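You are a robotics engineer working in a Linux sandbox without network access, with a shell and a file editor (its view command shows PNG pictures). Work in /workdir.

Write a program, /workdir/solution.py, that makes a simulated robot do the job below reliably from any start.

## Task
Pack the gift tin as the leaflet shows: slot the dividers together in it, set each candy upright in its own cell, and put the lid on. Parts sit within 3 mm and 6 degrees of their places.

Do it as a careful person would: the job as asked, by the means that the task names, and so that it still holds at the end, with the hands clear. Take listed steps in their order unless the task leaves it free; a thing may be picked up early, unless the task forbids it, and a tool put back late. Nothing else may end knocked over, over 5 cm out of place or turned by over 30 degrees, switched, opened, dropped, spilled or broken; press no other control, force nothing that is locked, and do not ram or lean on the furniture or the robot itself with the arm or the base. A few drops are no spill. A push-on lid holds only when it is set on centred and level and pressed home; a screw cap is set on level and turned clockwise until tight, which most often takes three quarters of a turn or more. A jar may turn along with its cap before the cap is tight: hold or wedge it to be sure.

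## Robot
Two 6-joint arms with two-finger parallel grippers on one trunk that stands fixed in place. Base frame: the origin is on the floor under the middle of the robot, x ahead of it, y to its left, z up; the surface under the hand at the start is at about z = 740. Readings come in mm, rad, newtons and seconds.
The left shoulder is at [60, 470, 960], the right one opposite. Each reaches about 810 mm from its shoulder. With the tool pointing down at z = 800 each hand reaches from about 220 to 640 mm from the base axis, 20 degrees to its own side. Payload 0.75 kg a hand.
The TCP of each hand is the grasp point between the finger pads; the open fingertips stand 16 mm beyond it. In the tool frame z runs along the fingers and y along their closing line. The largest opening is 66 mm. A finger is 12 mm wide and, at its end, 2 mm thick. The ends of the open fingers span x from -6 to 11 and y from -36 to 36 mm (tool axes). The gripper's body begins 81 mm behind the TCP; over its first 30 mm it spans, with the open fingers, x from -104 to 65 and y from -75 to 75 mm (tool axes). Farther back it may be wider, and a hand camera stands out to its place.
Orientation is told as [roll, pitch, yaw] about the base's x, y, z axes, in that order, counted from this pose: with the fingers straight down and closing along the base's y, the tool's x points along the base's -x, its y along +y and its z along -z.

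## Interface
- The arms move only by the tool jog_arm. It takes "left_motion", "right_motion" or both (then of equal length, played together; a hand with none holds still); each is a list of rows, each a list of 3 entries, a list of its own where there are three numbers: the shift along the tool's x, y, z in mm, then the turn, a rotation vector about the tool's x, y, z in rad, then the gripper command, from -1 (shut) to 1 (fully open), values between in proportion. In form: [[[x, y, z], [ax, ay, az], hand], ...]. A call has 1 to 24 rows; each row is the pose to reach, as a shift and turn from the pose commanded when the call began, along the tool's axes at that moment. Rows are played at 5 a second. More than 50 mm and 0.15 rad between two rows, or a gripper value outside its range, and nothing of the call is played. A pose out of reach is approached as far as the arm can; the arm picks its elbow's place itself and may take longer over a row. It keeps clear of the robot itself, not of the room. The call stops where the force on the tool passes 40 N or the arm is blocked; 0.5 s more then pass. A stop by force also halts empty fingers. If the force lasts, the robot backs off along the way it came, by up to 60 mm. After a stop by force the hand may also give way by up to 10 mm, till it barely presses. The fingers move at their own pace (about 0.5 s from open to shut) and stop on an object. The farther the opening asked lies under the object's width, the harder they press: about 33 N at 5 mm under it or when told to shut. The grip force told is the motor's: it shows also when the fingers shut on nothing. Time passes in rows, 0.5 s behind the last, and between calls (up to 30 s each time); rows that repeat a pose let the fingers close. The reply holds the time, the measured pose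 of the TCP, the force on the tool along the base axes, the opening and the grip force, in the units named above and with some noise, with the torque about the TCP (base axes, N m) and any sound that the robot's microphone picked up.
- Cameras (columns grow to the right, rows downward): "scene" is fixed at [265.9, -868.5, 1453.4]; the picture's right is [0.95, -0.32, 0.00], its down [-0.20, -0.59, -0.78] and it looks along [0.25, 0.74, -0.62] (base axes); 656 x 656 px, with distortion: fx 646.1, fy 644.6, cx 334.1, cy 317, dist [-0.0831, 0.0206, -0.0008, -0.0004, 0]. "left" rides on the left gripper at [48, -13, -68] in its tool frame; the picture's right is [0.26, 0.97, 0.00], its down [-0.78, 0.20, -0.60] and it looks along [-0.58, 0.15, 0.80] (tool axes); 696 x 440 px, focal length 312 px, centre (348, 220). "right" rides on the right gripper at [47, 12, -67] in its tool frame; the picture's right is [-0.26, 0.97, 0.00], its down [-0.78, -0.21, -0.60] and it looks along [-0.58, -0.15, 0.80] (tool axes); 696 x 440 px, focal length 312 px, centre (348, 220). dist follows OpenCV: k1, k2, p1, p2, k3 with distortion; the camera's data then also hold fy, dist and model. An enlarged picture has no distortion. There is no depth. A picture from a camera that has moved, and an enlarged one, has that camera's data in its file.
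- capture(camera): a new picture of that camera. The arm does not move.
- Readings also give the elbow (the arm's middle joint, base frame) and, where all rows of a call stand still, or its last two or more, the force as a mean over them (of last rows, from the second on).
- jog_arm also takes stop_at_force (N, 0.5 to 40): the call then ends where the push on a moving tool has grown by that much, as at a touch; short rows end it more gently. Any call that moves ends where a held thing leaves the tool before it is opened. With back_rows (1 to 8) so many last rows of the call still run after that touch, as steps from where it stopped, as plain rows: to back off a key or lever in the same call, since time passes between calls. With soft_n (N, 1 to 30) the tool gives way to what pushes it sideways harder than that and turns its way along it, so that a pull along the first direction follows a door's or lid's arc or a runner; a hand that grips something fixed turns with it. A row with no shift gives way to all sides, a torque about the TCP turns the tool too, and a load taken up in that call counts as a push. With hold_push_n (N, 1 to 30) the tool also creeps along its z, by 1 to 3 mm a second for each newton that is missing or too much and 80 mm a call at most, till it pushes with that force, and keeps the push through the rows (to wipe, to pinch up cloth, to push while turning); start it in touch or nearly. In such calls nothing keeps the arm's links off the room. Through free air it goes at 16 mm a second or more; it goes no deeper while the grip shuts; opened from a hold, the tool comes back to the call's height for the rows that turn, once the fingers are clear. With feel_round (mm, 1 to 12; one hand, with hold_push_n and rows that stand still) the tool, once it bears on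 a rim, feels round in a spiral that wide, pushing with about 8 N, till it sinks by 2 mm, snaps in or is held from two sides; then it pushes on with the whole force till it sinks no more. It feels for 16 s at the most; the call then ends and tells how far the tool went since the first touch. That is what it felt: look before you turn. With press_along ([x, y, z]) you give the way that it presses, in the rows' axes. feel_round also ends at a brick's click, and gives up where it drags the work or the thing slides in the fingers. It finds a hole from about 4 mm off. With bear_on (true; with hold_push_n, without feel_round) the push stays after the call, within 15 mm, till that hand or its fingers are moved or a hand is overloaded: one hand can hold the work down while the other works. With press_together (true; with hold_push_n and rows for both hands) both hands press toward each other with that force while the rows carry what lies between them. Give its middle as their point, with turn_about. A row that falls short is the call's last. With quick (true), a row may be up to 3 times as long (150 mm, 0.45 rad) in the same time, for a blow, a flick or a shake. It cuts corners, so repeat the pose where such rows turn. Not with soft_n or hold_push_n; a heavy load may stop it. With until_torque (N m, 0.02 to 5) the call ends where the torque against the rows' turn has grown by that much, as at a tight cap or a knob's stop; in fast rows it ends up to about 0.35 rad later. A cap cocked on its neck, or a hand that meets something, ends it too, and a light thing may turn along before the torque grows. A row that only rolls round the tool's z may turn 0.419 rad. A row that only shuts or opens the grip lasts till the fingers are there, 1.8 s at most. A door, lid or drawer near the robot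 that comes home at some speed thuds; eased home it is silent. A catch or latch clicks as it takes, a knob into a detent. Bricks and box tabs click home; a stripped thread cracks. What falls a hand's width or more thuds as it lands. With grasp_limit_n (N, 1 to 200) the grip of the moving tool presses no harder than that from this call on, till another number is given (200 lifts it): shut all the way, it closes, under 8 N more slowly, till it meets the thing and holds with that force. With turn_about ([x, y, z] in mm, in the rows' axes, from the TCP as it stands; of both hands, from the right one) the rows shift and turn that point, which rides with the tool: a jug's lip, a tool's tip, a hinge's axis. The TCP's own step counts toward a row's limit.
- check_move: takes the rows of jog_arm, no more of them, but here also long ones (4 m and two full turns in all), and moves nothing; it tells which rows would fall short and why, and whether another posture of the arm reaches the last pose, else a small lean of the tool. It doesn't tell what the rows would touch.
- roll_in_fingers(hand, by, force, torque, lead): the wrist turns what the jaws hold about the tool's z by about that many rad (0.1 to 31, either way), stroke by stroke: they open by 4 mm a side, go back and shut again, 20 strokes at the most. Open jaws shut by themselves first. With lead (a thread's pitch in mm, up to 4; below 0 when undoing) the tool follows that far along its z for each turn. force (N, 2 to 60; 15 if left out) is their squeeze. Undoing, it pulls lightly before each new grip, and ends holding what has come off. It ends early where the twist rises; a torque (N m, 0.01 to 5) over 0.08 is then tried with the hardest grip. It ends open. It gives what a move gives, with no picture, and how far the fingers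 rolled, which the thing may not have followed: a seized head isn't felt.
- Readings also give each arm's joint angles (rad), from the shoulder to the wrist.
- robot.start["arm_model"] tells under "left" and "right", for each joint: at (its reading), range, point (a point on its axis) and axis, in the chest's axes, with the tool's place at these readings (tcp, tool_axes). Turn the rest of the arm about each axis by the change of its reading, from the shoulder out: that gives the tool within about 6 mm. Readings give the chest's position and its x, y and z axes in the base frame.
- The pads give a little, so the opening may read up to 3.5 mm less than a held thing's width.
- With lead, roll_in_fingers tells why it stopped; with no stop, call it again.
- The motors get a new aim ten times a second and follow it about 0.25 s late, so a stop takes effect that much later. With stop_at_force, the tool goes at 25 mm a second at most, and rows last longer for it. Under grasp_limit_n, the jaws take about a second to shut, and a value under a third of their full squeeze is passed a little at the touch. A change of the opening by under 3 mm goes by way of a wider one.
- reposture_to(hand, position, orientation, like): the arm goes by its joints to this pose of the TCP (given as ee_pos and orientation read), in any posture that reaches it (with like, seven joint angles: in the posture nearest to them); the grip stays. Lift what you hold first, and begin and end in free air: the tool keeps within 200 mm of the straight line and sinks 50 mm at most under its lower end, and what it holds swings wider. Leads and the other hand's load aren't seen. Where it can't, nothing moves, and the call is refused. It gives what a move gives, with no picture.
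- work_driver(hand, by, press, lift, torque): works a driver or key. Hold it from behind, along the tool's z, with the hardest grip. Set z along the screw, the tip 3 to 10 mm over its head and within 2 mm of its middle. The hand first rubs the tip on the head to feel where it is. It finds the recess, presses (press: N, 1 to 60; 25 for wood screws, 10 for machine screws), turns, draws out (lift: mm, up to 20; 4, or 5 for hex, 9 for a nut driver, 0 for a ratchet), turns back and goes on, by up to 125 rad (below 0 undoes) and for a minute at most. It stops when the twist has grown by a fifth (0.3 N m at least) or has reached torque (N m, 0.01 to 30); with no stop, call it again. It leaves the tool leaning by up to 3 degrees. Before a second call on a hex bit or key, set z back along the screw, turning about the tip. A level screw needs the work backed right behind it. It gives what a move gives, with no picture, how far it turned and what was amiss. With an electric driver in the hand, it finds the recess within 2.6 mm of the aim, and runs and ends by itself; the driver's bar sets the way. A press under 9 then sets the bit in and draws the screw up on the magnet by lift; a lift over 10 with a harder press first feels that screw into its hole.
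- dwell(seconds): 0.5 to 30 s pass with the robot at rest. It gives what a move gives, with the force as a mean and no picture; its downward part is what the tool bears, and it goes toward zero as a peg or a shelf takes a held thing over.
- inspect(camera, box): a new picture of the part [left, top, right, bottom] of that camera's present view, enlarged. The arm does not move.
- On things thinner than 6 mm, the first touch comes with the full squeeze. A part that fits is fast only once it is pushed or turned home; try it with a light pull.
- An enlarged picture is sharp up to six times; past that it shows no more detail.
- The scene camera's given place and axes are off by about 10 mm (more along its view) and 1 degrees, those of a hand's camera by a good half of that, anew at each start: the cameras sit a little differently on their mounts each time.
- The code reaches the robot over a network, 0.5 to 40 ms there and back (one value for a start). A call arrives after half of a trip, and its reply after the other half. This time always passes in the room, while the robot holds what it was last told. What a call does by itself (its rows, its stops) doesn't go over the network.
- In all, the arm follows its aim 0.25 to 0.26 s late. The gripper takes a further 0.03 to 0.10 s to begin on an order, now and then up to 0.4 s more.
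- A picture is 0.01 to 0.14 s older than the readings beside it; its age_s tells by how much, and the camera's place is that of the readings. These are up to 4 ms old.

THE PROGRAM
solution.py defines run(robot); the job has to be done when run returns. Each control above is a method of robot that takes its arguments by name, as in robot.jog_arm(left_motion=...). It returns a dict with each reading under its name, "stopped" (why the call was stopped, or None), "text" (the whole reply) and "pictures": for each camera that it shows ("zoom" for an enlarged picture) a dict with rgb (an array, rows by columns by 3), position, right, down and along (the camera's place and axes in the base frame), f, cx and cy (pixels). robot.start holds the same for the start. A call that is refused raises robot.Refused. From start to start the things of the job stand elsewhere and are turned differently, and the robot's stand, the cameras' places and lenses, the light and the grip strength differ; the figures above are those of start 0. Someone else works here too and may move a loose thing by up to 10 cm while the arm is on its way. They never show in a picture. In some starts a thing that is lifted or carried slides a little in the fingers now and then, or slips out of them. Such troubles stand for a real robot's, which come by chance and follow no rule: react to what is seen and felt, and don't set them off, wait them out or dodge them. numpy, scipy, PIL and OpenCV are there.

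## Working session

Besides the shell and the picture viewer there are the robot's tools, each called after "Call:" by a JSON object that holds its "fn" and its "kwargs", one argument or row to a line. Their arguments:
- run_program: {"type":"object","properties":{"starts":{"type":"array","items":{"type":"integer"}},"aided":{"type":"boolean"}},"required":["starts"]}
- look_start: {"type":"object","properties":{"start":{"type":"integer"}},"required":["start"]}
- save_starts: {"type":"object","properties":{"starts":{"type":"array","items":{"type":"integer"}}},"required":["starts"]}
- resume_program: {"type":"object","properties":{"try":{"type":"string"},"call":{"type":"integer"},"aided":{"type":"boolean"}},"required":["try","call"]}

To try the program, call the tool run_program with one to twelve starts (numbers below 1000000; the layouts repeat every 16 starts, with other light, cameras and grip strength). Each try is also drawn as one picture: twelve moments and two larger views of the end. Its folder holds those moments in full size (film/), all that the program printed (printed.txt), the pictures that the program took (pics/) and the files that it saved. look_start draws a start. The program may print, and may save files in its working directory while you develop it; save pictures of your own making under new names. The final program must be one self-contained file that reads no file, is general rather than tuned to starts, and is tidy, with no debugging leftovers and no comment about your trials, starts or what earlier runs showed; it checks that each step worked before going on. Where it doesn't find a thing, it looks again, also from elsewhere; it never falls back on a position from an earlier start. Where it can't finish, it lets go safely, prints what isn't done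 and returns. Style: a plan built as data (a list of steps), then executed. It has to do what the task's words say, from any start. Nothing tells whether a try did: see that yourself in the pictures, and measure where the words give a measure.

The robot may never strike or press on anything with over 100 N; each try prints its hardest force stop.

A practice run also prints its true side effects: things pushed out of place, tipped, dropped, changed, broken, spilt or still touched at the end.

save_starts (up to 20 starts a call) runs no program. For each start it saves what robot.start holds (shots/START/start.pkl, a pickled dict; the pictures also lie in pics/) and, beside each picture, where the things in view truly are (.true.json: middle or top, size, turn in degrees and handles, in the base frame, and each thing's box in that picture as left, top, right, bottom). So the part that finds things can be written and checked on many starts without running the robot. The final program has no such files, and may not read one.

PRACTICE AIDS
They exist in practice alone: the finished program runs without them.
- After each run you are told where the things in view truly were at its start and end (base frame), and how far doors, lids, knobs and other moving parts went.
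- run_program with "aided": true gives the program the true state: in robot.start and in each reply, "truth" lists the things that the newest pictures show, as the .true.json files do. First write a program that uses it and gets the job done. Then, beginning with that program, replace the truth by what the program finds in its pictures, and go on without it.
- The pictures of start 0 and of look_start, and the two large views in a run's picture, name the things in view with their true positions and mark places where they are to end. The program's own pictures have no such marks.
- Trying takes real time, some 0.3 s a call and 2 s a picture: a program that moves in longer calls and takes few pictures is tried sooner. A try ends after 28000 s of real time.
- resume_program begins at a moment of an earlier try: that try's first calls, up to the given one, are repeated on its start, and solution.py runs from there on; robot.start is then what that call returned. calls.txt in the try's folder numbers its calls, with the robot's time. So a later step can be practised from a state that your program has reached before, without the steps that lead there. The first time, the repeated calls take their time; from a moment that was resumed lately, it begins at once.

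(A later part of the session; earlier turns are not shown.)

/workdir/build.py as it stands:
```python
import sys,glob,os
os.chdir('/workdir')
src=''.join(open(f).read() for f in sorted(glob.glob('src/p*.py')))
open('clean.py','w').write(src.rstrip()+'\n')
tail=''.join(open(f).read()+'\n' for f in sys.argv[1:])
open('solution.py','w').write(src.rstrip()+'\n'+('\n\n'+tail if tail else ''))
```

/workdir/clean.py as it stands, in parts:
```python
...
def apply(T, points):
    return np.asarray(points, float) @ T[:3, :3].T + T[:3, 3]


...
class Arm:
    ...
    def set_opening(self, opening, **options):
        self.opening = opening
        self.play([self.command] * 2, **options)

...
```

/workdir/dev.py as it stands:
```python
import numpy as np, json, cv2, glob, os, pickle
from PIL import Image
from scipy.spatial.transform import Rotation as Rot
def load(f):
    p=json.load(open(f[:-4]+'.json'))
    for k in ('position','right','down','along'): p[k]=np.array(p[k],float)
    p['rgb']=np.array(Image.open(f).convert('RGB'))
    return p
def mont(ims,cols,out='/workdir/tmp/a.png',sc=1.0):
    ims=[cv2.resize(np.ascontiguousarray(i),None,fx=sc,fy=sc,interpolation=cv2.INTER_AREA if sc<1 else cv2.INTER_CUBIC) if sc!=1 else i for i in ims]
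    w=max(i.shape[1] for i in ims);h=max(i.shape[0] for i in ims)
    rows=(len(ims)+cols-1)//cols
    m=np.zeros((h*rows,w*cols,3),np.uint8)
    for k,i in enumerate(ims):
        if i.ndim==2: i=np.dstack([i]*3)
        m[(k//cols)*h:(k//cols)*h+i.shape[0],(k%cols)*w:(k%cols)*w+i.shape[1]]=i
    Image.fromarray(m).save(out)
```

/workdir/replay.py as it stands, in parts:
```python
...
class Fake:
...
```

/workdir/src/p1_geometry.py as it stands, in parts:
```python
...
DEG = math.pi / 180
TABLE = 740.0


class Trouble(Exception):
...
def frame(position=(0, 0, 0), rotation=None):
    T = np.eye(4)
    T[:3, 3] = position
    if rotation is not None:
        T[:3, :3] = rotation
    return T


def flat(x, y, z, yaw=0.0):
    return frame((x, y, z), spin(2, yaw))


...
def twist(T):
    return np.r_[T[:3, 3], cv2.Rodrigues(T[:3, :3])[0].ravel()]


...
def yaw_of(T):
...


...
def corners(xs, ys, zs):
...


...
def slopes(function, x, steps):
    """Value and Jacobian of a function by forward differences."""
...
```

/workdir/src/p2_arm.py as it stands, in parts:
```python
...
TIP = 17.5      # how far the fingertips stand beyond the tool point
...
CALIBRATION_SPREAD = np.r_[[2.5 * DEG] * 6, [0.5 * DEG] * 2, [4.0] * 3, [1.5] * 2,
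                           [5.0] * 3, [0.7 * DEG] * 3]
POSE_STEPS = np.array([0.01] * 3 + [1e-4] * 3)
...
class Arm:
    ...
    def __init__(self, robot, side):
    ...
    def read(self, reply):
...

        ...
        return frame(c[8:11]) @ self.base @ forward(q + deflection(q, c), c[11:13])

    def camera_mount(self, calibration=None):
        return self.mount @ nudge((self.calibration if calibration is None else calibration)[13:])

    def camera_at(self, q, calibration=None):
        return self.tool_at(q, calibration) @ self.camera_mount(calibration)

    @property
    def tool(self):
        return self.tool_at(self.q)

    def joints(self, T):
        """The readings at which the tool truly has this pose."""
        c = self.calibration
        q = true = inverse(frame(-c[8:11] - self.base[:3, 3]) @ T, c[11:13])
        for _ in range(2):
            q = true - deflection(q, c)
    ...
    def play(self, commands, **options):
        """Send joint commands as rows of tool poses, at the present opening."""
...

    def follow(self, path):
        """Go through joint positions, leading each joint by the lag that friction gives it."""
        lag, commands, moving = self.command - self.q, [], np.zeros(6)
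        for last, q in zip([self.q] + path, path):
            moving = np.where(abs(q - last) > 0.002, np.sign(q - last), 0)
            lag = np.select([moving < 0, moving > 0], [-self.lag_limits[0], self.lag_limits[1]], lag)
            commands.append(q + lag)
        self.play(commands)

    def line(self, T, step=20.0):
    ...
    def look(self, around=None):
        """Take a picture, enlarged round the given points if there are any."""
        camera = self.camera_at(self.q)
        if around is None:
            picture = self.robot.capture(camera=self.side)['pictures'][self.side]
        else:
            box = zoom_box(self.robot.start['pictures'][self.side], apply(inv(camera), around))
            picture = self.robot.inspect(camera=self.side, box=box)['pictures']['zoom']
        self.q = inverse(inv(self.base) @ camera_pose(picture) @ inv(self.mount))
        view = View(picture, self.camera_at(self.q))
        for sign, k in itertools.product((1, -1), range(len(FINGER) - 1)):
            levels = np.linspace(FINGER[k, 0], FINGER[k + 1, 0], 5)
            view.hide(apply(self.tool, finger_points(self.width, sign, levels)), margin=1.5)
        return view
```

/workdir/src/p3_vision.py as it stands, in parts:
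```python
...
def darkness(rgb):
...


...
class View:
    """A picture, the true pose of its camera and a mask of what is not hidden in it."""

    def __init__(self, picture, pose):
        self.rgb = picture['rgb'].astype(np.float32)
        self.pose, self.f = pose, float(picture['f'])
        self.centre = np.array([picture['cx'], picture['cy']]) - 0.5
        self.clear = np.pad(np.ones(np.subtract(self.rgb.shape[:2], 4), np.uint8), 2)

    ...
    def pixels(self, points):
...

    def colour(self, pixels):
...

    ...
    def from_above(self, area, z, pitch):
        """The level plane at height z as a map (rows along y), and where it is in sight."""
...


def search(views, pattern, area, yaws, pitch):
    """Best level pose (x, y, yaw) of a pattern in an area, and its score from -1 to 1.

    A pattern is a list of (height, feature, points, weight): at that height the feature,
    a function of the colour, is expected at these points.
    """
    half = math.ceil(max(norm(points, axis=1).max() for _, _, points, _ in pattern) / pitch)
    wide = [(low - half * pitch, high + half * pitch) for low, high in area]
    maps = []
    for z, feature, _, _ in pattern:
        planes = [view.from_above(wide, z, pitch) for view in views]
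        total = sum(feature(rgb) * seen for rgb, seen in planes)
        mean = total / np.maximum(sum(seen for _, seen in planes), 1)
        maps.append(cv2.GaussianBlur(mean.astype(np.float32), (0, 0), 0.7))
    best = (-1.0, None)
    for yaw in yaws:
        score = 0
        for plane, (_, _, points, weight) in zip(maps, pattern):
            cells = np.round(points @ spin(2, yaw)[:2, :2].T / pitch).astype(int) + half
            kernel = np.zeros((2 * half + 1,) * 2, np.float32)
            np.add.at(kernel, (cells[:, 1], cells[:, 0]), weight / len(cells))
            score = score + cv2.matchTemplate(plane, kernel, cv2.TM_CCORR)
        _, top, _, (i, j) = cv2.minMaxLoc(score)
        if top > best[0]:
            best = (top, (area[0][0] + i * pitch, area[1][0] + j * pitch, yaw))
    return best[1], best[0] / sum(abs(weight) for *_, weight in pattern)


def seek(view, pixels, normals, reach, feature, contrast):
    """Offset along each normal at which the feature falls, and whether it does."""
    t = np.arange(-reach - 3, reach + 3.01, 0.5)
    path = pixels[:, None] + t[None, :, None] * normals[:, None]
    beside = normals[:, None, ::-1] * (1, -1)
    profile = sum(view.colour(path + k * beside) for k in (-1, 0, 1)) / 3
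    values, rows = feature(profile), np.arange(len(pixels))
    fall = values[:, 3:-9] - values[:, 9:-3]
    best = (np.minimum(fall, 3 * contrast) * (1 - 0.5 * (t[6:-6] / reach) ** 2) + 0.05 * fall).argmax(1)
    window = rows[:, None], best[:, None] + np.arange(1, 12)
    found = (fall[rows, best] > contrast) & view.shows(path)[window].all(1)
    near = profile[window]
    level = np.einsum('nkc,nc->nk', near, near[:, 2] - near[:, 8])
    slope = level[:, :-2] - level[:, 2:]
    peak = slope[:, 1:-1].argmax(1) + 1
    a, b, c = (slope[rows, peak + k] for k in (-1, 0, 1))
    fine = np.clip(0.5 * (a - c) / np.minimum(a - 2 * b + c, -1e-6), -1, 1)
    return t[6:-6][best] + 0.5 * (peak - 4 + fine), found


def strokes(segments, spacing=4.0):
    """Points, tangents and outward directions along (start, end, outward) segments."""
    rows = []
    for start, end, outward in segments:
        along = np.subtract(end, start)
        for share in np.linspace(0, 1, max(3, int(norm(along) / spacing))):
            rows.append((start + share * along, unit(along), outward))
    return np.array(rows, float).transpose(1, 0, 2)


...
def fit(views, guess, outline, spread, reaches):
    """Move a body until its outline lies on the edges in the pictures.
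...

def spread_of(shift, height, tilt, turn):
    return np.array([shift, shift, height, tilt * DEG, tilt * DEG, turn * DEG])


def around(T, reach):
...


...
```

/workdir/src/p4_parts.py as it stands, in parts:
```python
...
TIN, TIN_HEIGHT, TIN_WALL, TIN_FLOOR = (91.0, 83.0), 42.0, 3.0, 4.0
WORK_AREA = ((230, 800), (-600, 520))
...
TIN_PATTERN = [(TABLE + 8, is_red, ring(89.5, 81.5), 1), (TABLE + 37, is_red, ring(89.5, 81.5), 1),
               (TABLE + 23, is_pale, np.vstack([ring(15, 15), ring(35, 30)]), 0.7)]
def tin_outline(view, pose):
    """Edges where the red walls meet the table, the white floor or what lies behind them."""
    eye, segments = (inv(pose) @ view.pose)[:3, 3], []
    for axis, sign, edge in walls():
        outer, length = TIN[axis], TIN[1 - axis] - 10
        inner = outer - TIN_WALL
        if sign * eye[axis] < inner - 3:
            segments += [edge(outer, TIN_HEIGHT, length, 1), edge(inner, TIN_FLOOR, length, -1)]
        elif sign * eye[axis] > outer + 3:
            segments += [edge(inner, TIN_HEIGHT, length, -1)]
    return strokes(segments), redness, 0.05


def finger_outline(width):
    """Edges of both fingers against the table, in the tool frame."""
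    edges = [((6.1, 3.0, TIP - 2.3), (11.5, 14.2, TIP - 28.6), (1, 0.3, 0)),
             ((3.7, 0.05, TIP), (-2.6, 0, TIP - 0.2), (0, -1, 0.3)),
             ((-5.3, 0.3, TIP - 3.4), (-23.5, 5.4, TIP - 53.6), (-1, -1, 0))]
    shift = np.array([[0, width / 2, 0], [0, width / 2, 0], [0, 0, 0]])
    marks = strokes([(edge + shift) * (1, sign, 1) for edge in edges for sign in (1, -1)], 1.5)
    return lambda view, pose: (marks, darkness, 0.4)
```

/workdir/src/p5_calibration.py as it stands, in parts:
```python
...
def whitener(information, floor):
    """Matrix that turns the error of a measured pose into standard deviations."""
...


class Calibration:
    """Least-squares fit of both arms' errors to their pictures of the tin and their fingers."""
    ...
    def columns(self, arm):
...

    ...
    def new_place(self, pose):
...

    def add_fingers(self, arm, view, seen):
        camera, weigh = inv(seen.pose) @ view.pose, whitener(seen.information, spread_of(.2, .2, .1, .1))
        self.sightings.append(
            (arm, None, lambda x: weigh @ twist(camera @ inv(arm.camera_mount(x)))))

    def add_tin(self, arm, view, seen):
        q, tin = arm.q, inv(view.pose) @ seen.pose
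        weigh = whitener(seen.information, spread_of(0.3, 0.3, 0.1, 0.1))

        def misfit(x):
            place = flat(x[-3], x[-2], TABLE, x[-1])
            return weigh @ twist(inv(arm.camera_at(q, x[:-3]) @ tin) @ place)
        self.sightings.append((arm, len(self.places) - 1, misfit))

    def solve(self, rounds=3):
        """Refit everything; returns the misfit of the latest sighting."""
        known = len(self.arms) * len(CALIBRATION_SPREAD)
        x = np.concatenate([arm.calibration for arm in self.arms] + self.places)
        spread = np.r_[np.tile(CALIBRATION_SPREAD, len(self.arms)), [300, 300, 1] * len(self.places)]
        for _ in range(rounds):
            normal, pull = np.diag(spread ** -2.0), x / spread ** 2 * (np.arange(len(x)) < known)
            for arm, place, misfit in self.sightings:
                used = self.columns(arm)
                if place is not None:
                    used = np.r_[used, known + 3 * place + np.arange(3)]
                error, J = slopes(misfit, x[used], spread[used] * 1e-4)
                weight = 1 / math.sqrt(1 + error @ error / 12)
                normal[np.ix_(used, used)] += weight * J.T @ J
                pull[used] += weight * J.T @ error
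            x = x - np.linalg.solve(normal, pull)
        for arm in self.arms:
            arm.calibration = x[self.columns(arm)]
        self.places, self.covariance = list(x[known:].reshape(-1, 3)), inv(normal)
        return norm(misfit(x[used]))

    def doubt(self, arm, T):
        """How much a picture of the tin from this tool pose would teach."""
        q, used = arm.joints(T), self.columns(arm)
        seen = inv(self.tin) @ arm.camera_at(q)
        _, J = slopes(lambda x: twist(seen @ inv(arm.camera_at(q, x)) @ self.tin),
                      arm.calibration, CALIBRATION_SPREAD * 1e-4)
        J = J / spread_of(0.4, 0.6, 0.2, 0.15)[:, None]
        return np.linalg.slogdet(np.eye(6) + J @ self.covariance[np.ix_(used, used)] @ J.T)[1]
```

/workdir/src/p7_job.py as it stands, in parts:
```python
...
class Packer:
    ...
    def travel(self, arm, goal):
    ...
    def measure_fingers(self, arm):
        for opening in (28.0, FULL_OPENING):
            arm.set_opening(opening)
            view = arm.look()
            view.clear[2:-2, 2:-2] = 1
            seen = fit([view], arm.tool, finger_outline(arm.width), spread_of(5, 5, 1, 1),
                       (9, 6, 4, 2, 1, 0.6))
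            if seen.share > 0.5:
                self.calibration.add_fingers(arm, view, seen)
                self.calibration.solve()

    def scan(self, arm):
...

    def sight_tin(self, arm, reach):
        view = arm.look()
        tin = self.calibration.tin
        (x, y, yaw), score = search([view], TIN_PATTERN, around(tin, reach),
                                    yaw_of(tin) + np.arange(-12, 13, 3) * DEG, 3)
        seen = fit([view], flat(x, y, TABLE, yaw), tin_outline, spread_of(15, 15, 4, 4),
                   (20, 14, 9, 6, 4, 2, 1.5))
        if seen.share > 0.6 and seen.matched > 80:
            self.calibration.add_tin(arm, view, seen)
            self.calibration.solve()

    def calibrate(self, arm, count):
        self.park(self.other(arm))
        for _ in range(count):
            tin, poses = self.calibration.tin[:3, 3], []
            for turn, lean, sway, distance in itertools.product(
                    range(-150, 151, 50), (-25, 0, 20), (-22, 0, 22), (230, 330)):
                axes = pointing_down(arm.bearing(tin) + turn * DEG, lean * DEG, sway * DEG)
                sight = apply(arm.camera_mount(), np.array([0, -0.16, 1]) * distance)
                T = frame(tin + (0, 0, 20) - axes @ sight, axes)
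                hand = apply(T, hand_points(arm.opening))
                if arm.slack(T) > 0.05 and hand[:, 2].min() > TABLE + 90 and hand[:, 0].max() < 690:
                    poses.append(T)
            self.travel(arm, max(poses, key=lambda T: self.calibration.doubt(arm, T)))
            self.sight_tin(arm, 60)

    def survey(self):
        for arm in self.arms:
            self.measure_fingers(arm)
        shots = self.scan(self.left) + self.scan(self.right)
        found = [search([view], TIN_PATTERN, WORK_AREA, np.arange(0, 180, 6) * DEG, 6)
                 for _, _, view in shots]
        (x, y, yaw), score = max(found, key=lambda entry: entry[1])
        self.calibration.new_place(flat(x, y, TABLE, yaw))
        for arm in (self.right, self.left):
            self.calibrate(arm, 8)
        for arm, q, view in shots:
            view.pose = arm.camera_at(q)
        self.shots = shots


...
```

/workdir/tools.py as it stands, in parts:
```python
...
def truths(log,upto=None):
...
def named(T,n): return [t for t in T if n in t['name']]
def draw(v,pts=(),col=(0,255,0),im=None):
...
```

```bash
cd /workdir; python - <<'E'
import re
def sub(f,a,b):
    s=open(f).read(); assert a in s,(f,a); open(f,'w').write(s.replace(a,b))
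sub('src/p2_arm.py',"        self.play(commands)\n","        self.play(commands + [commands[-1]] * rest)\n")
sub('src/p2_arm.py',"def follow(self, path):","def follow(self, path, rest=2):")
sub('src/p2_arm.py',"lag, commands, moving = self.command - self.q, [], np.zeros(6)","lag, commands = self.command - self.q, []")
sub('src/p7_job.py',"""            seen = fit([view], arm.tool, finger_outline(arm.width), spread_of(5, 5, 1, 1),
                       (9, 6, 4, 2, 1, 0.6))
            if seen.share > 0.5:""","""            seen = best(fit([view], arm.tool @ frame(shift), finger_outline(arm.width),
                            spread_of(6, 6, 1, 1), (7, 5, 3, 2, 1, 0.6))
                        for shift in corners((-8, 0, 8), (-8, 0, 8), [0]))
            if seen.share > 0.7:""")
sub('src/p3_vision.py',"def spread_of(","""def best(fits):
    return max(fits, key=lambda result: result.matched)


def spread_of(""")
sub('src/p3_vision.py',"    best = (-1.0, None)","    found = []")
sub('src/p3_vision.py',"""        if top > best[0]:
            best = (top, (area[0][0] + i * pitch, area[1][0] + j * pitch, yaw))
    return best[1], best[0] / sum(abs(weight) for *_, weight in pattern)""","""        found.append((top, area[0][0] + i * pitch, area[1][0] + j * pitch, yaw))
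    top, x, y, yaw = max(found)
    return flat(x, y, TABLE, yaw), top / sum(abs(weight) for *_, weight in pattern)""")
sub('src/p3_vision.py',"Best level pose (x, y, yaw) of a pattern in an area","Best pose of a pattern on an area of the table")
s=open('src/p3_vision.py').read()
a=s.index("    best = (np.minimum"); b=s.index("def strokes")
s=s[:a]+s[a:b].replace("best","pick")+s[b:]; open('src/p3_vision.py','w').write(s)
s=open('src/p7_job.py').read()
a=s.index("    def sight_tin"); b=s.index("    def calibrate")
s=s[:a]+'''    def sight_tin(self, arm):
        view = arm.look()
        rough, _ = search([view], TIN_PATTERN, around(self.tin, 110), np.arange(0, 180, 4) * DEG, 4)
        seen = best(fit([view], guess, tin_outline, spread_of(15, 15, 4, 4), (24, 16, 10, 6, 4, 2, 1.5))
                    for guess in (self.tin, rough, rough @ flat(0, 0, 0, 90 * DEG)))
        if seen.share > 0.72 and seen.matched > 80:
            self.tin = self.calibration.add_tin(arm, view, seen)

'''+s[b:]
s=s.replace("""        for _ in range(count):
            tin, poses = self.calibration.tin[:3, 3], []
            for turn, lean, sway, distance in itertools.product(
                    range(-150, 151, 50), (-25, 0, 20), (-22, 0, 22), (230, 330)):
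""","""        options = list(itertools.product(range(-150, 151, 30), (-25, -10, 5, 20), (-20, 0, 20), (230, 320)))
        for _ in range(count):
            tin, poses = self.tin[:3, 3], {}
            for option in options:
                turn, lean, sway, distance = option
""").replace("                    poses.append(T)\n","                    poses[option] = T\n").replace("""            self.travel(arm, max(poses, key=lambda T: self.calibration.doubt(arm, T)))
            self.sight_tin(arm, 60)""","""            option = max(poses, key=lambda key: self.calibration.doubt(arm, poses[key], self.tin))
            options.remove(option)
            self.travel(arm, poses[option])
            self.sight_tin(arm)""").replace("""        (x, y, yaw), score = max(found, key=lambda entry: entry[1])
        self.calibration.new_place(flat(x, y, TABLE, yaw))
""","""        self.tin, score = max(found, key=lambda entry: entry[1])
""").replace("                self.calibration.solve()\n","")
open('src/p7_job.py','w').write(s)
s=open('src/p5_calibration.py').read()
a=s.index("    @property\n    def tin"); b=s.index("    def solve")
s=s[:a]+'''    def add_fingers(self, arm, view, seen):
        camera = inv(seen.pose) @ view.pose
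        weigh = whitener(seen.information, spread_of(0.2, 0.2, 0.1, 0.1))
        self.sightings.append((arm, None, lambda x: weigh @ twist(camera @ inv(arm.camera_mount(x)))))
        self.solve()

    def add_tin(self, arm, view, seen):
        """Learn from a picture of the tin, at its last place or at a new one; returns that place."""
        q, tin = arm.q, inv(view.pose) @ seen.pose
        weigh = whitener(seen.information, spread_of(0.3, 0.3, 0.1, 0.1))

        def misfit(x):
            error = inv(arm.camera_at(q, x[:-3]) @ tin) @ flat(x[-3], x[-2], TABLE, x[-1])
            return weigh @ twist(error if error[0, 0] > 0 else HALF_TURN @ error)

        if not self.places or self.surprise(arm, misfit) > 7:
            self.places.append(np.array([*seen.pose[:2, 3], yaw_of(seen.pose)]))
        self.sightings.append((arm, len(self.places) - 1, misfit))
        self.solve()
        x, y, yaw = self.places[-1]
        return flat(x, y, TABLE, yaw)

    def surprise(self, arm, misfit):
        """By how many standard deviations a sighting misses the last place of the tin."""
        used = np.r_[self.columns(arm), -3, -2, -1]
        error, J = slopes(misfit, np.r_[arm.calibration, self.places[-1]], [1e-5] * len(used))
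        return math.sqrt(error @ inv(np.eye(6) + J @ self.covariance[np.ix_(used, used)] @ J.T) @ error)

'''+s[b:]
s=s.replace("def doubt(self, arm, T):","def doubt(self, arm, T, tin):").replace("self.tin","tin").replace('"""Refit everything; returns the misfit of the latest sighting."""\n        ','').replace("        return norm(misfit(x[used]))\n","")
open('src/p5_calibration.py','w').write(s)
sub('src/p1_geometry.py',"TABLE = 740.0\n","TABLE = 740.0\nHALF_TURN = np.diag([-1.0, -1.0, 1.0, 1.0])\n")
sub('src/p4_parts.py',"""    return strokes(segments), redness, 0.05
""","""    marks = strokes(segments)
    at_rim = marks[0] + (eye - marks[0]) * (TIN_HEIGHT - marks[0, :, 2:]) / (eye[2] - marks[0, :, 2:])
    open_to_view = (marks[0, :, 2] > TIN_FLOOR) | (abs(at_rim[:, :2]) < np.subtract(TIN, 4)).all(1)
    return marks[:, open_to_view], redness, 0.05
""")
E
python build.py; cat > tmp/k2.py <<'E'
import sys; sys.path.insert(0,'/workdir')
from tools import *
for d in sys.argv[1:]:
    r=Fake(d); P=Packer(r); T=truths(r.log); out=[]
    f0=C.best
    def f(*a): 
        s=f0(*a); out.append(f'{s.matched}/{s.share:.2f}'); return s
    C.best=f; s0=Calibration.surprise
    def sol(self,*a): m=s0(self,*a); out.append(f'[{m:.1f}]'); return m
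    Calibration.surprise=sol
    P.survey(); C.best=f0; Calibration.surprise=s0
    print(d,' '.join(out)); t=named(T,'gift')[0]; print(' tin',np.array(P.calibration.places)*[1,1,57.3],t['centre'],t['yaw'])
    A={a.side:a for a in P.arms}; close=[]
    for t,side,pose,n,tool in pickle.load(open(d+'/close.pkl','rb')):
        a=A[side]; a.read([x for x in r.log[:n] if x[0]=='jog_arm'][-1][2]); r.i=n-1; v=a.look(None if r.log[n][0]=='capture' else np.zeros((2,3))); v.rgb=v.rgb.astype(np.uint8); close.append((t,side,v))
    for a,q,v in P.shots: v.rgb=v.rgb.astype(np.uint8)
    pickle.dump((T,[(a.side,v) for a,q,v in P.shots],P.tin,close),open(d+'/shots.pkl','wb'))
E
sed -i "s/s.i+=1\n                while/XX/" replay.py; python tmp/k2.py runs/011_*
cat >> tools.py <<'E'
def shots(s):
    T,V,tin,close=pickle.load(open(f'/workdir/runs/011_start{s}/shots.pkl','rb'))
    for x in V+close: x[-1].rgb=x[-1].rgb.astype(np.float32)
    return T,V,tin,close
E
cat > tmp/k5.py <<'E'
import sys; sys.path.insert(0,'/workdir')
from tools import *
ims=[]
for s in (0,7):
    T,V,tin,close=shots(s); area=((200,860),(-620,560))
    for z in (TABLE+26,):
        S=[v.from_above(area,z,1.5) for _,v in V]; a=np.array([np.where(m[...,None],r,np.nan) for r,m in S]); cnt=sum(m for r,m in S)
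        ims+=[np.nan_to_num(np.nanmedian(a,0)).astype(np.uint8),np.clip(cnt*25,0,255).astype(np.uint8)]
mont(ims[:1]+ims[2:],3)
E
python tmp/k5.py 2>/dev/null
```

```text
runs/011_start0 112/0.97 115/0.99 84/0.72 115/0.99 233/0.87 217/0.85 [2.1] 163/0.75 [2.5] 196/0.90 [2.6] 220/0.80 [2.8] 169/0.80 [3.8] 128/0.72 [2.5] 169/0.85 [4.3] 226/0.82 [1.3] 178/0.82 [3.5] 197/0.81 [1.6] 84/0.46 184/0.84 [6.8] 203/0.87 [5.3] 197/0.80 [2.1] 227/0.87 [3.5]
 tin [[440.29 -71.46   3.53]] [433.0, -62.0, 761.0] -175.0
runs/011_start1 61/0.53 66/0.57 109/0.94 114/0.98 225/0.92 230/0.93 [1.8] 210/0.96 [2.7] 198/0.92 [2.7] 213/0.94 [1.7] 203/0.97 [2.2] 172/0.91 [2.3] 205/0.97 [2.6] 142/0.75 [1.6] 182/0.91 [2.1] 216/0.97 [2.1] 183/0.83 [1.4] 174/0.80 [1.0] 184/0.92 [2.5] 239/0.91 [2.0] 180/0.82 [1.1]
 tin [[551.67 -94.69   2.66]] [548.0, -97.0, 761.0] 2.0
runs/011_start10 112/0.97 112/0.97 116/1.00 106/0.91 158/0.87 227/0.92 [1.8] 185/0.85 [2.4] 194/0.88 [2.5] 193/0.90 [1.8] 185/0.85 [1.0] 235/0.92 [0.7] 187/0.86 [1.1] 250/0.90 [1.5] 193/0.90 [0.8] 173/0.96 [2.0] 196/0.89 [2.4] 210/0.94 [3.8] 248/0.95 [1.9] 196/0.93 [5.4] 193/0.88 [1.8]
 tin [[592.6   81.63  12.94]] [594.0, 73.0, 761.0] -168.0Traceback (most recent call last):
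  File "/workdir/tmp/k2.py", line 11, in <module>
    P.survey(); C.best=f0; Calibration.surprise=s0
    ~~~~~~~~^^
  File "/workdir/clean.py", line 722, in survey
    self.calibrate(arm, 8)
    ~~~~~~~~~~~~~~^^^^^^^^
  File "/workdir/clean.py", line 709, in calibrate
    option = max(poses, key=lambda key: self.calibration.doubt(arm, poses[key], self.tin))
ValueError: max() iterable argument is empty
```

View /workdir/tmp/a.png

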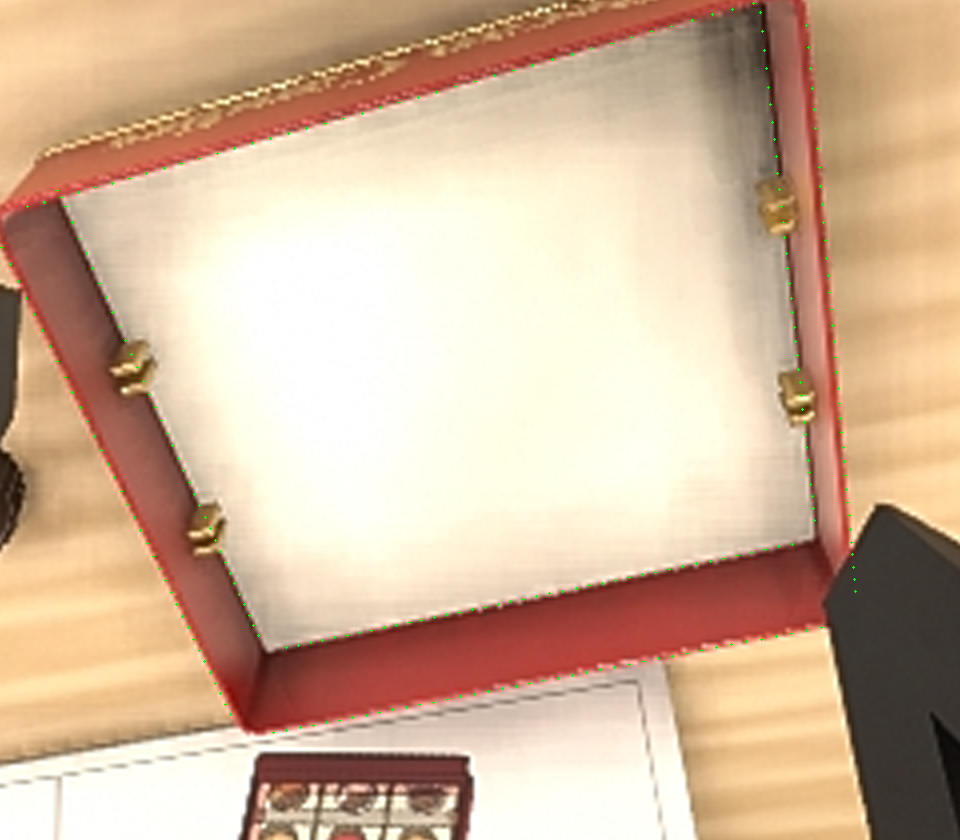

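```bash
cd /workdir; cat > tmp/k3.py <<'E'
import sys; sys.path.insert(0,'/workdir')
from tools import *
ims=[]
for s,h in ((1,0),(3,1),(7,0),(0,1)):
    r=Fake(f'runs/011_start{s}'); P=Packer(r); a=P.arms[h]; r.i=4*h
    for op in (28,66):
        a.set_opening(op); v=a.look(); v.clear[:]=1; o=finger_outline(a.width)
        f=best(fit([v],a.tool@frame(sh),o,spread_of(6,6,1,1),(7,5,3,2,1,.6)) for sh in corners((-8,0,8),(-8,0,8),[0]))
        print(twist(inv(a.tool)@f.pose),f.share,a.width); im=draw(v,apply(a.tool,o(0,0)[0][0]),(0,0,255)); ims.append(draw(v,apply(f.pose,o(0,0)[0][0]),im=im))
mont(ims,4,sc=.5)
E
python tmp/k3.py
```

```text
[-2.4  -1.13  0.02  0.01 -0.   -0.  ] 0.5258620689655172 27.7
[-0.62 -1.59  0.13  0.01 -0.   -0.  ] 0.5689655172413793 66.1
[ 7.87  3.52 -3.78 -0.   -0.   -0.01] 0.9741379310344828 27.9
[ 7.79  3.49 -3.48 -0.    0.   -0.01] 0.9655172413793104 66.0
[-7.64  0.08  0.04 -0.01  0.    0.  ] 0.5826086956521739 28.0
[-5.01  0.78  1.6  -0.   -0.    0.01] 0.5 66.1
[-4.1  -2.51  3.22 -0.    0.    0.  ] 0.7241379310344828 28.0
[-7.8  -3.49 -0.02 -0.    0.01  0.  ] 0.603448275862069 66.0
```

View /workdir/tmp/a.png

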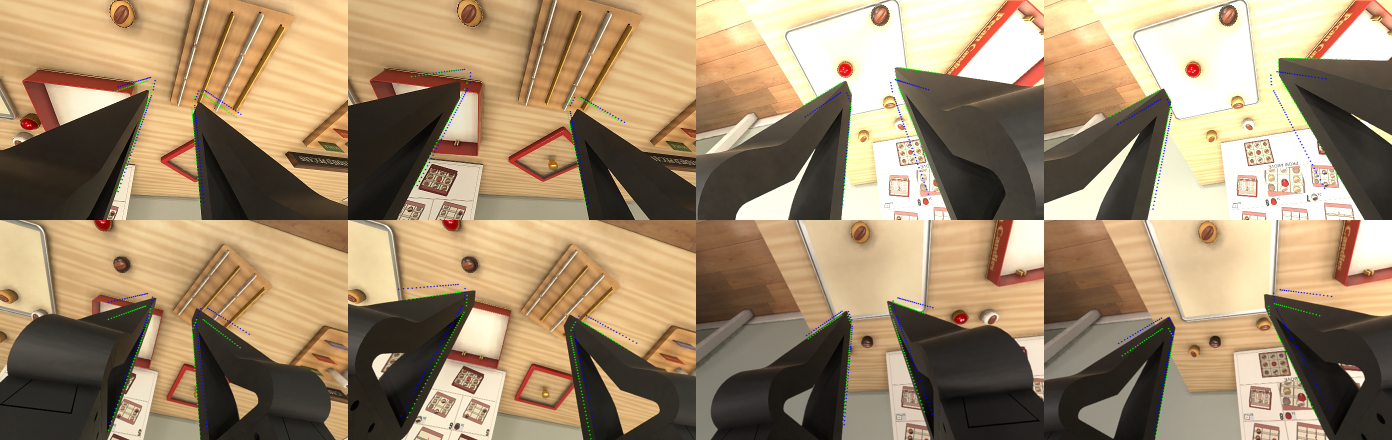

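```bash
cd /workdir; cat > sub.py <<'E'
def sub(f,a,b):
    f='/workdir/src/'+f; s=open(f).read(); assert s.count(a)>=1,(f,a); open(f,'w').write(s.replace(a,b))
def cut(f,a,b,new):
    f='/workdir/src/'+f; s=open(f).read(); i=s.index(a); j=s.index(b,i) if b else len(s); open(f,'w').write(s[:i]+new+s[j:])
E
python - <<'E'
from sub import *
cut('p4_parts.py','def finger_outline',None,'''def fit_fingers(view, tool, width):
    """Where the tool is in its own camera's picture, from the edges of the dark fingers."""
    edges = [((6.1, 3.0, TIP - 2.3), (11.5, 14.2, TIP - 28.6), (1, 0.3, 0)),
             ((3.7, 0.05, TIP), (-2.6, 0, TIP - 0.2), (0, -1, 0.3)),
             ((-5.3, 0.3, TIP - 3.4), (-23.5, 5.4, TIP - 53.6), (-1, -1, 0))]
    shift = np.array([[0, width / 2, 0], [0, width / 2, 0], [0, 0, 0]])
    marks = strokes([(edge + shift) * (1, sign, 1) for edge in edges for sign in (1, -1)], 1.5)
    shifts = corners(*[np.arange(-20, 21, 2.0)] * 3)
    inside, outside = (darkness(view.colour(view.pixels(apply(tool, shifts[:, None] + points))))
                       for points in (marks[0] - 1.2 * marks[2], marks[0] + 1.2 * marks[2]))
    ranking = np.argsort(-np.clip(inside - outside, -1, 1).sum(1))
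    view.clear[2:-2, 2:-2] = 1
    return best(fit([view], tool @ frame(shifts[k]), lambda *_: (marks, darkness, 0.4),
                    spread_of(6, 6, 1, 1), (3, 2, 1, 0.6)) for k in ranking[:3])


''')
cut('p7_job.py','            view.clear[2:-2','            if seen.share > 0.7',"            seen = fit_fingers(view, arm.tool, arm.width)\n")
sub('p2_arm.py',"[5.0] * 3, [0.7 * DEG] * 3]","[8.0] * 3, [0.7 * DEG] * 3]")
cut('p7_job.py','    def sight_tin','    def calibrate','''    def sight_tin(self, arm, view):
        rough, score = search([view], TIN_PATTERN, around(self.tin, 110), np.arange(0, 180, 4) * DEG, 4)
        seen = best(fit([view], guess, tin_outline, spread_of(15, 15, 4, 4), (24, 16, 10, 6, 4, 2, 1.5))
                    for guess in (self.tin, rough, rough @ flat(0, 0, 0, 90 * DEG)))
        if seen.share > 0.72 and seen.matched > 100:
            self.tin = self.calibration.add_tin(arm, view, seen)

''')
sub('p7_job.py',"self.sight_tin(arm)","self.sight_tin(arm, arm.look())")
sub('p7_job.py',"(-25, -10, 5, 20), (-20, 0, 20), (230, 320)","(-25, -10, 10, 25), (-20, 0, 20), (230, 310, 390)")
sub('p7_job.py',"            option = max(poses","            if not poses:\n                break\n            option = max(poses")
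sub('p7_job.py',"""                view = arm.look()
                shots.append((arm, arm.q, view))""","                shots.append((arm, arm.look()))")
cut('p7_job.py','        found = [search','def run','''        found = [search([view], TIN_PATTERN, WORK_AREA, np.arange(0, 180, 6) * DEG, 6) for _, view in shots]
        ranking = np.argsort([-score for _, score in found])
        self.tin = found[ranking[0]][0]
        for k in ranking:
            arm, view = shots[k]
            view.pose = arm.camera_at(view.joints)
            if found[k][1] > 0.45:
                self.sight_tin(arm, view)
        for arm in (self.right, self.left):
            self.calibrate(arm, 8)
        for arm, view in shots:
            view.pose = arm.camera_at(view.joints)
        self.shots = shots


''')
sub('p2_arm.py',"View(picture, self.camera_at(self.q))","View(picture, self.camera_at(self.q), self.q)")
sub('p3_vision.py',"def __init__(self, picture, pose):","def __init__(self, picture, pose, joints):")
sub('p3_vision.py',"self.pose, self.f = pose, float(picture['f'])","self.pose, self.joints, self.f = pose, joints, float(picture['f'])")
sub('p5_calibration.py',"q, tin = arm.q, inv","q, tin = view.joints, inv")
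E
python build.py; sed -i 's/for a,q,v in P.shots/for a,v in P.shots/g' tmp/k2.py; sed -i "s/^    A={a.side/    for a in P.arms: print('  ',a.side,a.calibration*np.r_[[57.3]*8,[1]*8,[57.3]*3])\n    A={a.side/" tmp/k2.py; time python tmp/k2.py runs/011_*;python tmp/k5.py 2>/dev/null
```

```text
runs/011_start0 112/0.97 115/0.99 116/1.00 115/0.99 214/0.97 231/0.87 [1.3] 216/0.85 [2.3] 191/0.89 [2.4] 196/0.90 [2.2] 220/0.80 [3.1] 167/0.80 [3.8] 128/0.73 [2.5] 168/0.85 [4.5] 226/0.82 [1.3] 180/0.83 [3.5] 196/0.80 [1.6] 84/0.46 183/0.84 [6.8] 203/0.87 [5.3] 196/0.80 [2.1] 227/0.87 [3.5]
 tin [[439.65 -71.56   3.45]] [433.0, -62.0, 761.0] -175.0
   left [-0.3   0.68 -0.18 -2.63 -3.59  0.05 -0.13 -0.32 -0.    2.54  3.14  2.44  1.43 -3.24  2.64  7.88  0.07  0.22  0.3 ]
   right [  0.29   0.76  -0.09  -3.68   0.53  -2.72  -0.16  -0.4    0.    -2.54   3.3    0.37   1.44   2.19  -0.16 -12.12  -0.12  -0.16  -0.17]
runs/011_start1 106/0.98 106/0.97 109/0.94 114/0.98 188/0.89 195/0.93 [0.9] 166/0.92 [1.4] 131/0.89 [2.2] 225/0.92 [2.7] 230/0.93 [2.0] 211/0.96 [2.1] 198/0.92 [3.0] 213/0.94 [2.2] 203/0.97 [2.9] 172/0.91 [1.8] 205/0.97 [2.9] 214/0.96 [1.7] 187/0.91 [1.8] 216/0.97 [2.4] 183/0.83 [2.6] 178/0.81 [1.9] 189/0.93 [2.8] 239/0.91 [1.9] 180/0.82 [3.5]
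 tin [[ 552.61  -97.85 -177.49]] [548.0, -97.0, 761.0] 2.0
   left [-0.52  0.75 -0.2   2.47  0.52  1.86  0.   -0.65  0.21 -1.26  1.15  1.53  1.02  1.42 -8.87  8.48  0.1   0.64  0.04]
   right [ 1.88  0.48 -0.1  -6.02 -1.28 -1.   -0.12 -0.31 -0.21  1.26  1.05 -0.92 -0.08 -3.49  0.94  4.16  0.29 -0.24 -0.06]
runs/011_start10 112/0.97 112/0.97 116/1.00 106/0.91 147/0.68 132/0.60 158/0.87 228/0.93 [1.9] 185/0.85 [2.4] 193/0.88 [2.5] 191/0.89 [1.8] 185/0.85 [1.0] 235/0.92 [0.7] 188/0.86 [1.2] 250/0.90 [1.5] 193/0.90 [0.8] 173/0.96 [2.1] 196/0.89 [2.4] 209/0.93 [3.8] 248/0.95 [1.9] 196/0.93 [5.4] 192/0.87 [1.8]
 tin [[592.59  81.57  12.93]] [594.0, 73.0, 761.0] -168.0
   left [ 0.7   0.87 -0.35  1.18  3.15  0.52 -0.28 -0.1   0.37  1.4   1.5   0.11  0.42  1.93  5.19  5.7   0.76 -0.43 -0.02]
   right [ 1.68  0.85 -0.22 -1.93 -2.24 -0.46 -0.19  0.01 -0.37 -1.4   6.15  0.5   0.24  1.05 -2.88 -3.98  0.75  0.26 -0.25]
runs/011_start14 108/0.93 113/0.97 114/1.00 109/0.96 164/0.79 179/0.83 [0.8] 188/0.93 [0.5] 135/0.90 [2.9] 153/0.93 [2.0] 225/0.90 [1.6] 179/0.82 [3.8] 180/0.82 [2.0] 176/0.80 [1.5] 230/0.91 [2.0] 181/0.83 [1.1] 177/0.81 [1.0] 224/0.89 [1.1] 226/0.91 [1.7] 201/0.92 [2.2] 205/0.95 [2.5] 214/0.88 [2.0] 216/0.94 [1.0] 200/0.91 [3.3] 181/0.89 [1.7] 229/0.93 [17.3]
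 tin [[622.86 133.29  89.84]
 [616.59 137.98  89.5 ]] [615.0, 142.0, 761.0] -89.0
   left [ 0.26  0.51 -0.68 -3.81 -3.34 -2.87 -0.16  0.34 -0.1   4.68  4.53 -0.93  1.83 -1.27  0.83  0.66 -0.07  0.38 -0.21]
   right [-0.91  0.84 -1.36  0.77  0.72  1.79 -0.18 -0.1   0.1  -4.68 -1.88  0.43  0.22  1.39 -6.53  1.3   0.29  0.4   0.27]
runs/011_start3 108/0.94 112/0.99 113/0.97 112/0.97 225/0.93 191/0.88 [0.9] 203/0.92 [1.6] 198/0.81 [1.8] 152/0.90 [2.9] 168/0.91 [2.6] 140/0.97 [1.9] 242/0.92 [3.6] 205/0.89 [4.3] 241/0.83 [0.6] 204/0.93 [3.5] 204/0.94 [1.2] 177/0.85 [3.1] 212/0.96 [2.4] 203/0.95 [2.6] 243/0.93 [2.7] 177/0.97 [2.1]
 tin [[532.39   3.41 137.16]] [532.0, 3.0, 761.0] 137.0
   left [-0.23  0.19 -0.31  0.16  0.36 -3.92 -0.05 -0.05 -0.07  2.56 -0.15  1.04 -0.08 -0.92 -4.02  8.32  0.09  0.14  0.38]
   right [-0.24 -0.42  0.11  0.89  0.43 -0.32  0.21 -0.16  0.07 -2.56  0.82  1.2   1.73 -0.91  5.23  7.36  0.53 -0.42  0.28]
runs/011_start7 101/0.87 112/0.97 101/0.87 100/0.86 154/0.73 152/0.79 [1.2] 183/0.86 [113.9] 173/0.85 [10.0] 177/0.86 [6.1] 177/0.85 [3.4] 172/0.86 [2.1] 177/0.88 [1.7] 179/0.89 [1.5] 181/0.90 [1.3] 178/0.89 [1.3] 242/0.82 [1.7] 252/0.86 [1.3] 250/0.85 [0.8] 255/0.87 [0.7] 248/0.84 [0.7] 246/0.83 [0.5] 246/0.83 [0.5] 250/0.85 [0.6]
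 tin [[560.93 134.77  88.08]
 [552.05 134.34   0.76]
 [556.77 136.14   0.59]] [561.0, 142.0, 761.0] -180.0
   left [  0.8   -0.54  -0.05  -4.     1.23   1.08  -0.03  -0.     0.2    0.96   0.19   0.01  -0.02   0.16   1.53 -19.52   0.09   0.24  -0.5 ]
   right [ 0.48 -2.29  1.84 -2.06  0.97  1.29  0.83  0.03 -0.2  -0.96 -1.21  1.84 -1.4   4.    0.04  4.66 -0.21 -0.05  0.31]
real	0m56.546s
user	0m55.289s
sys	0m0.724s
```

View /workdir/tmp/a.png

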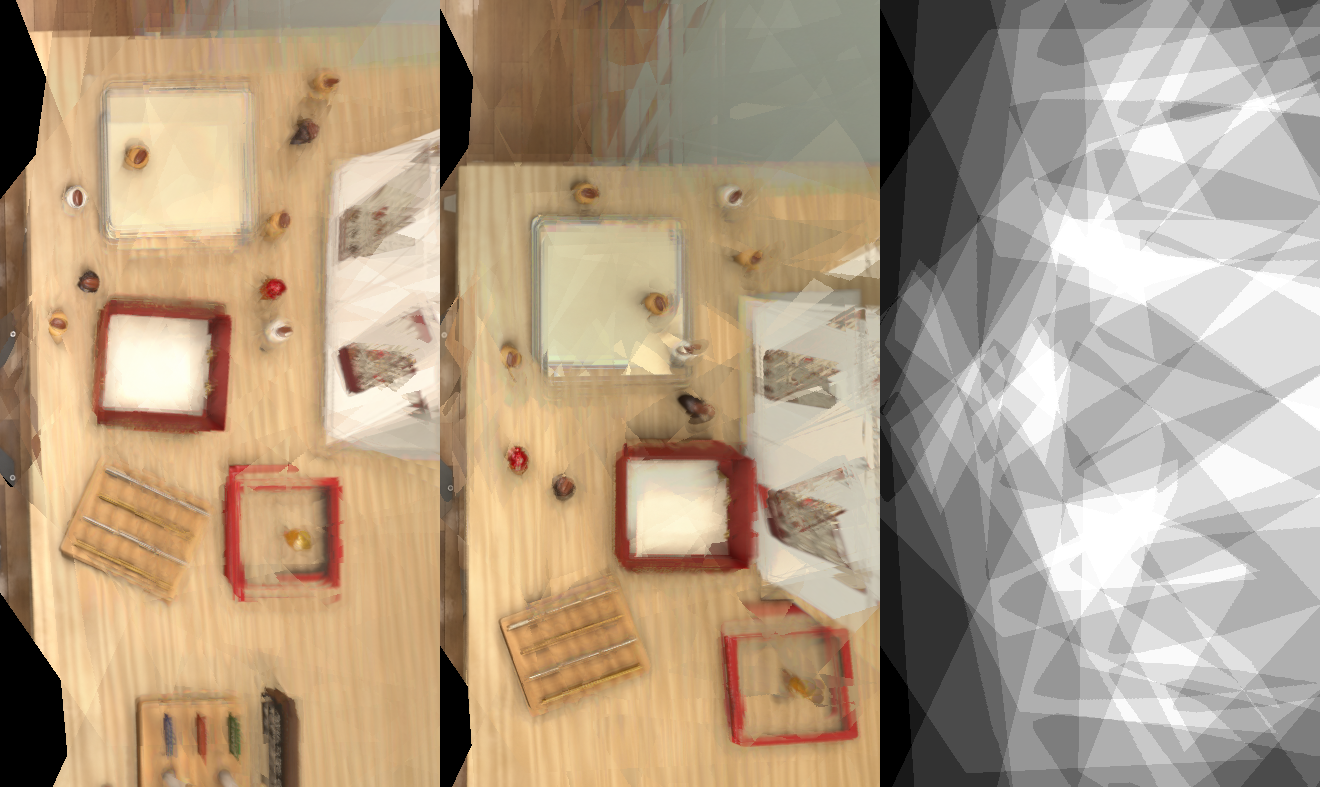

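```bash
cd /workdir; cat > tmp/k6.py <<'E'
import sys; sys.path.insert(0,'/workdir')
from tools import *
ims=[]
for s in (3,14):
    T,V,tin,close=shots(s)
    ims+=[V[i][1].rgb.astype(np.uint8) for i in (4,12,16,20)]+[v.rgb.astype(np.uint8) for t,h,v in close if h=='right'][:6]+[v.rgb.astype(np.uint8) for t,h,v in close if 'divider' in t['name']][:2]
mont(ims,4,sc=.48)
from PIL import Image
for s in range(16):
    o=[]
    for c in ('left','right'):
        a=np.array(Image.open(f'shots/{s}/pics/000_{c}.png').convert('RGB')).reshape(-1,3).astype(float); m=(a[:,0]>120)&(a[:,2]<.8*a[:,0]); o.append((np.median(a[m],0),round((a[:,0]>253).mean(),2)))
    print(s,*o[0],*o[1])
E
python tmp/k6.py
```

```text
0 [219. 183. 137.] 0.02 [216. 175. 130.] 0.07
1 [208. 167. 119.] 0.0 [206. 168. 122.] 0.04
2 [209. 173. 127.] 0.0 [215. 181. 135.] 0.04
3 [216. 178. 130.] 0.01 [252. 208. 155.] 0.46
4 [248. 199. 144.] 0.33 [231. 181. 133.] 0.23
5 [223. 181. 132.] 0.09 [194. 160. 119.] 0.0
6 [202. 167. 121.] 0.0 [189. 152. 111.] 0.03
7 [231. 188. 132.] 0.1 [180. 153. 114.] 0.0
8 [222. 177. 129.] 0.04 [208. 169. 123.] 0.08
9 [199. 161. 118.] 0.0 [186. 152. 111.] 0.0
10 [253. 209. 150.] 0.37 [225. 183. 132.] 0.09
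11 [195. 162. 121.] 0.0 [187. 153. 114.] 0.0
12 [219. 174. 126.] 0.05 [234. 191. 143.] 0.25
13 [188. 161. 116.] 0.0 [196. 160. 116.] 0.0
14 [251. 210. 158.] 0.32 [219. 184. 137.] 0.02
15 [204. 169. 124.] 0.0 [184. 160. 123.] 0.0
```

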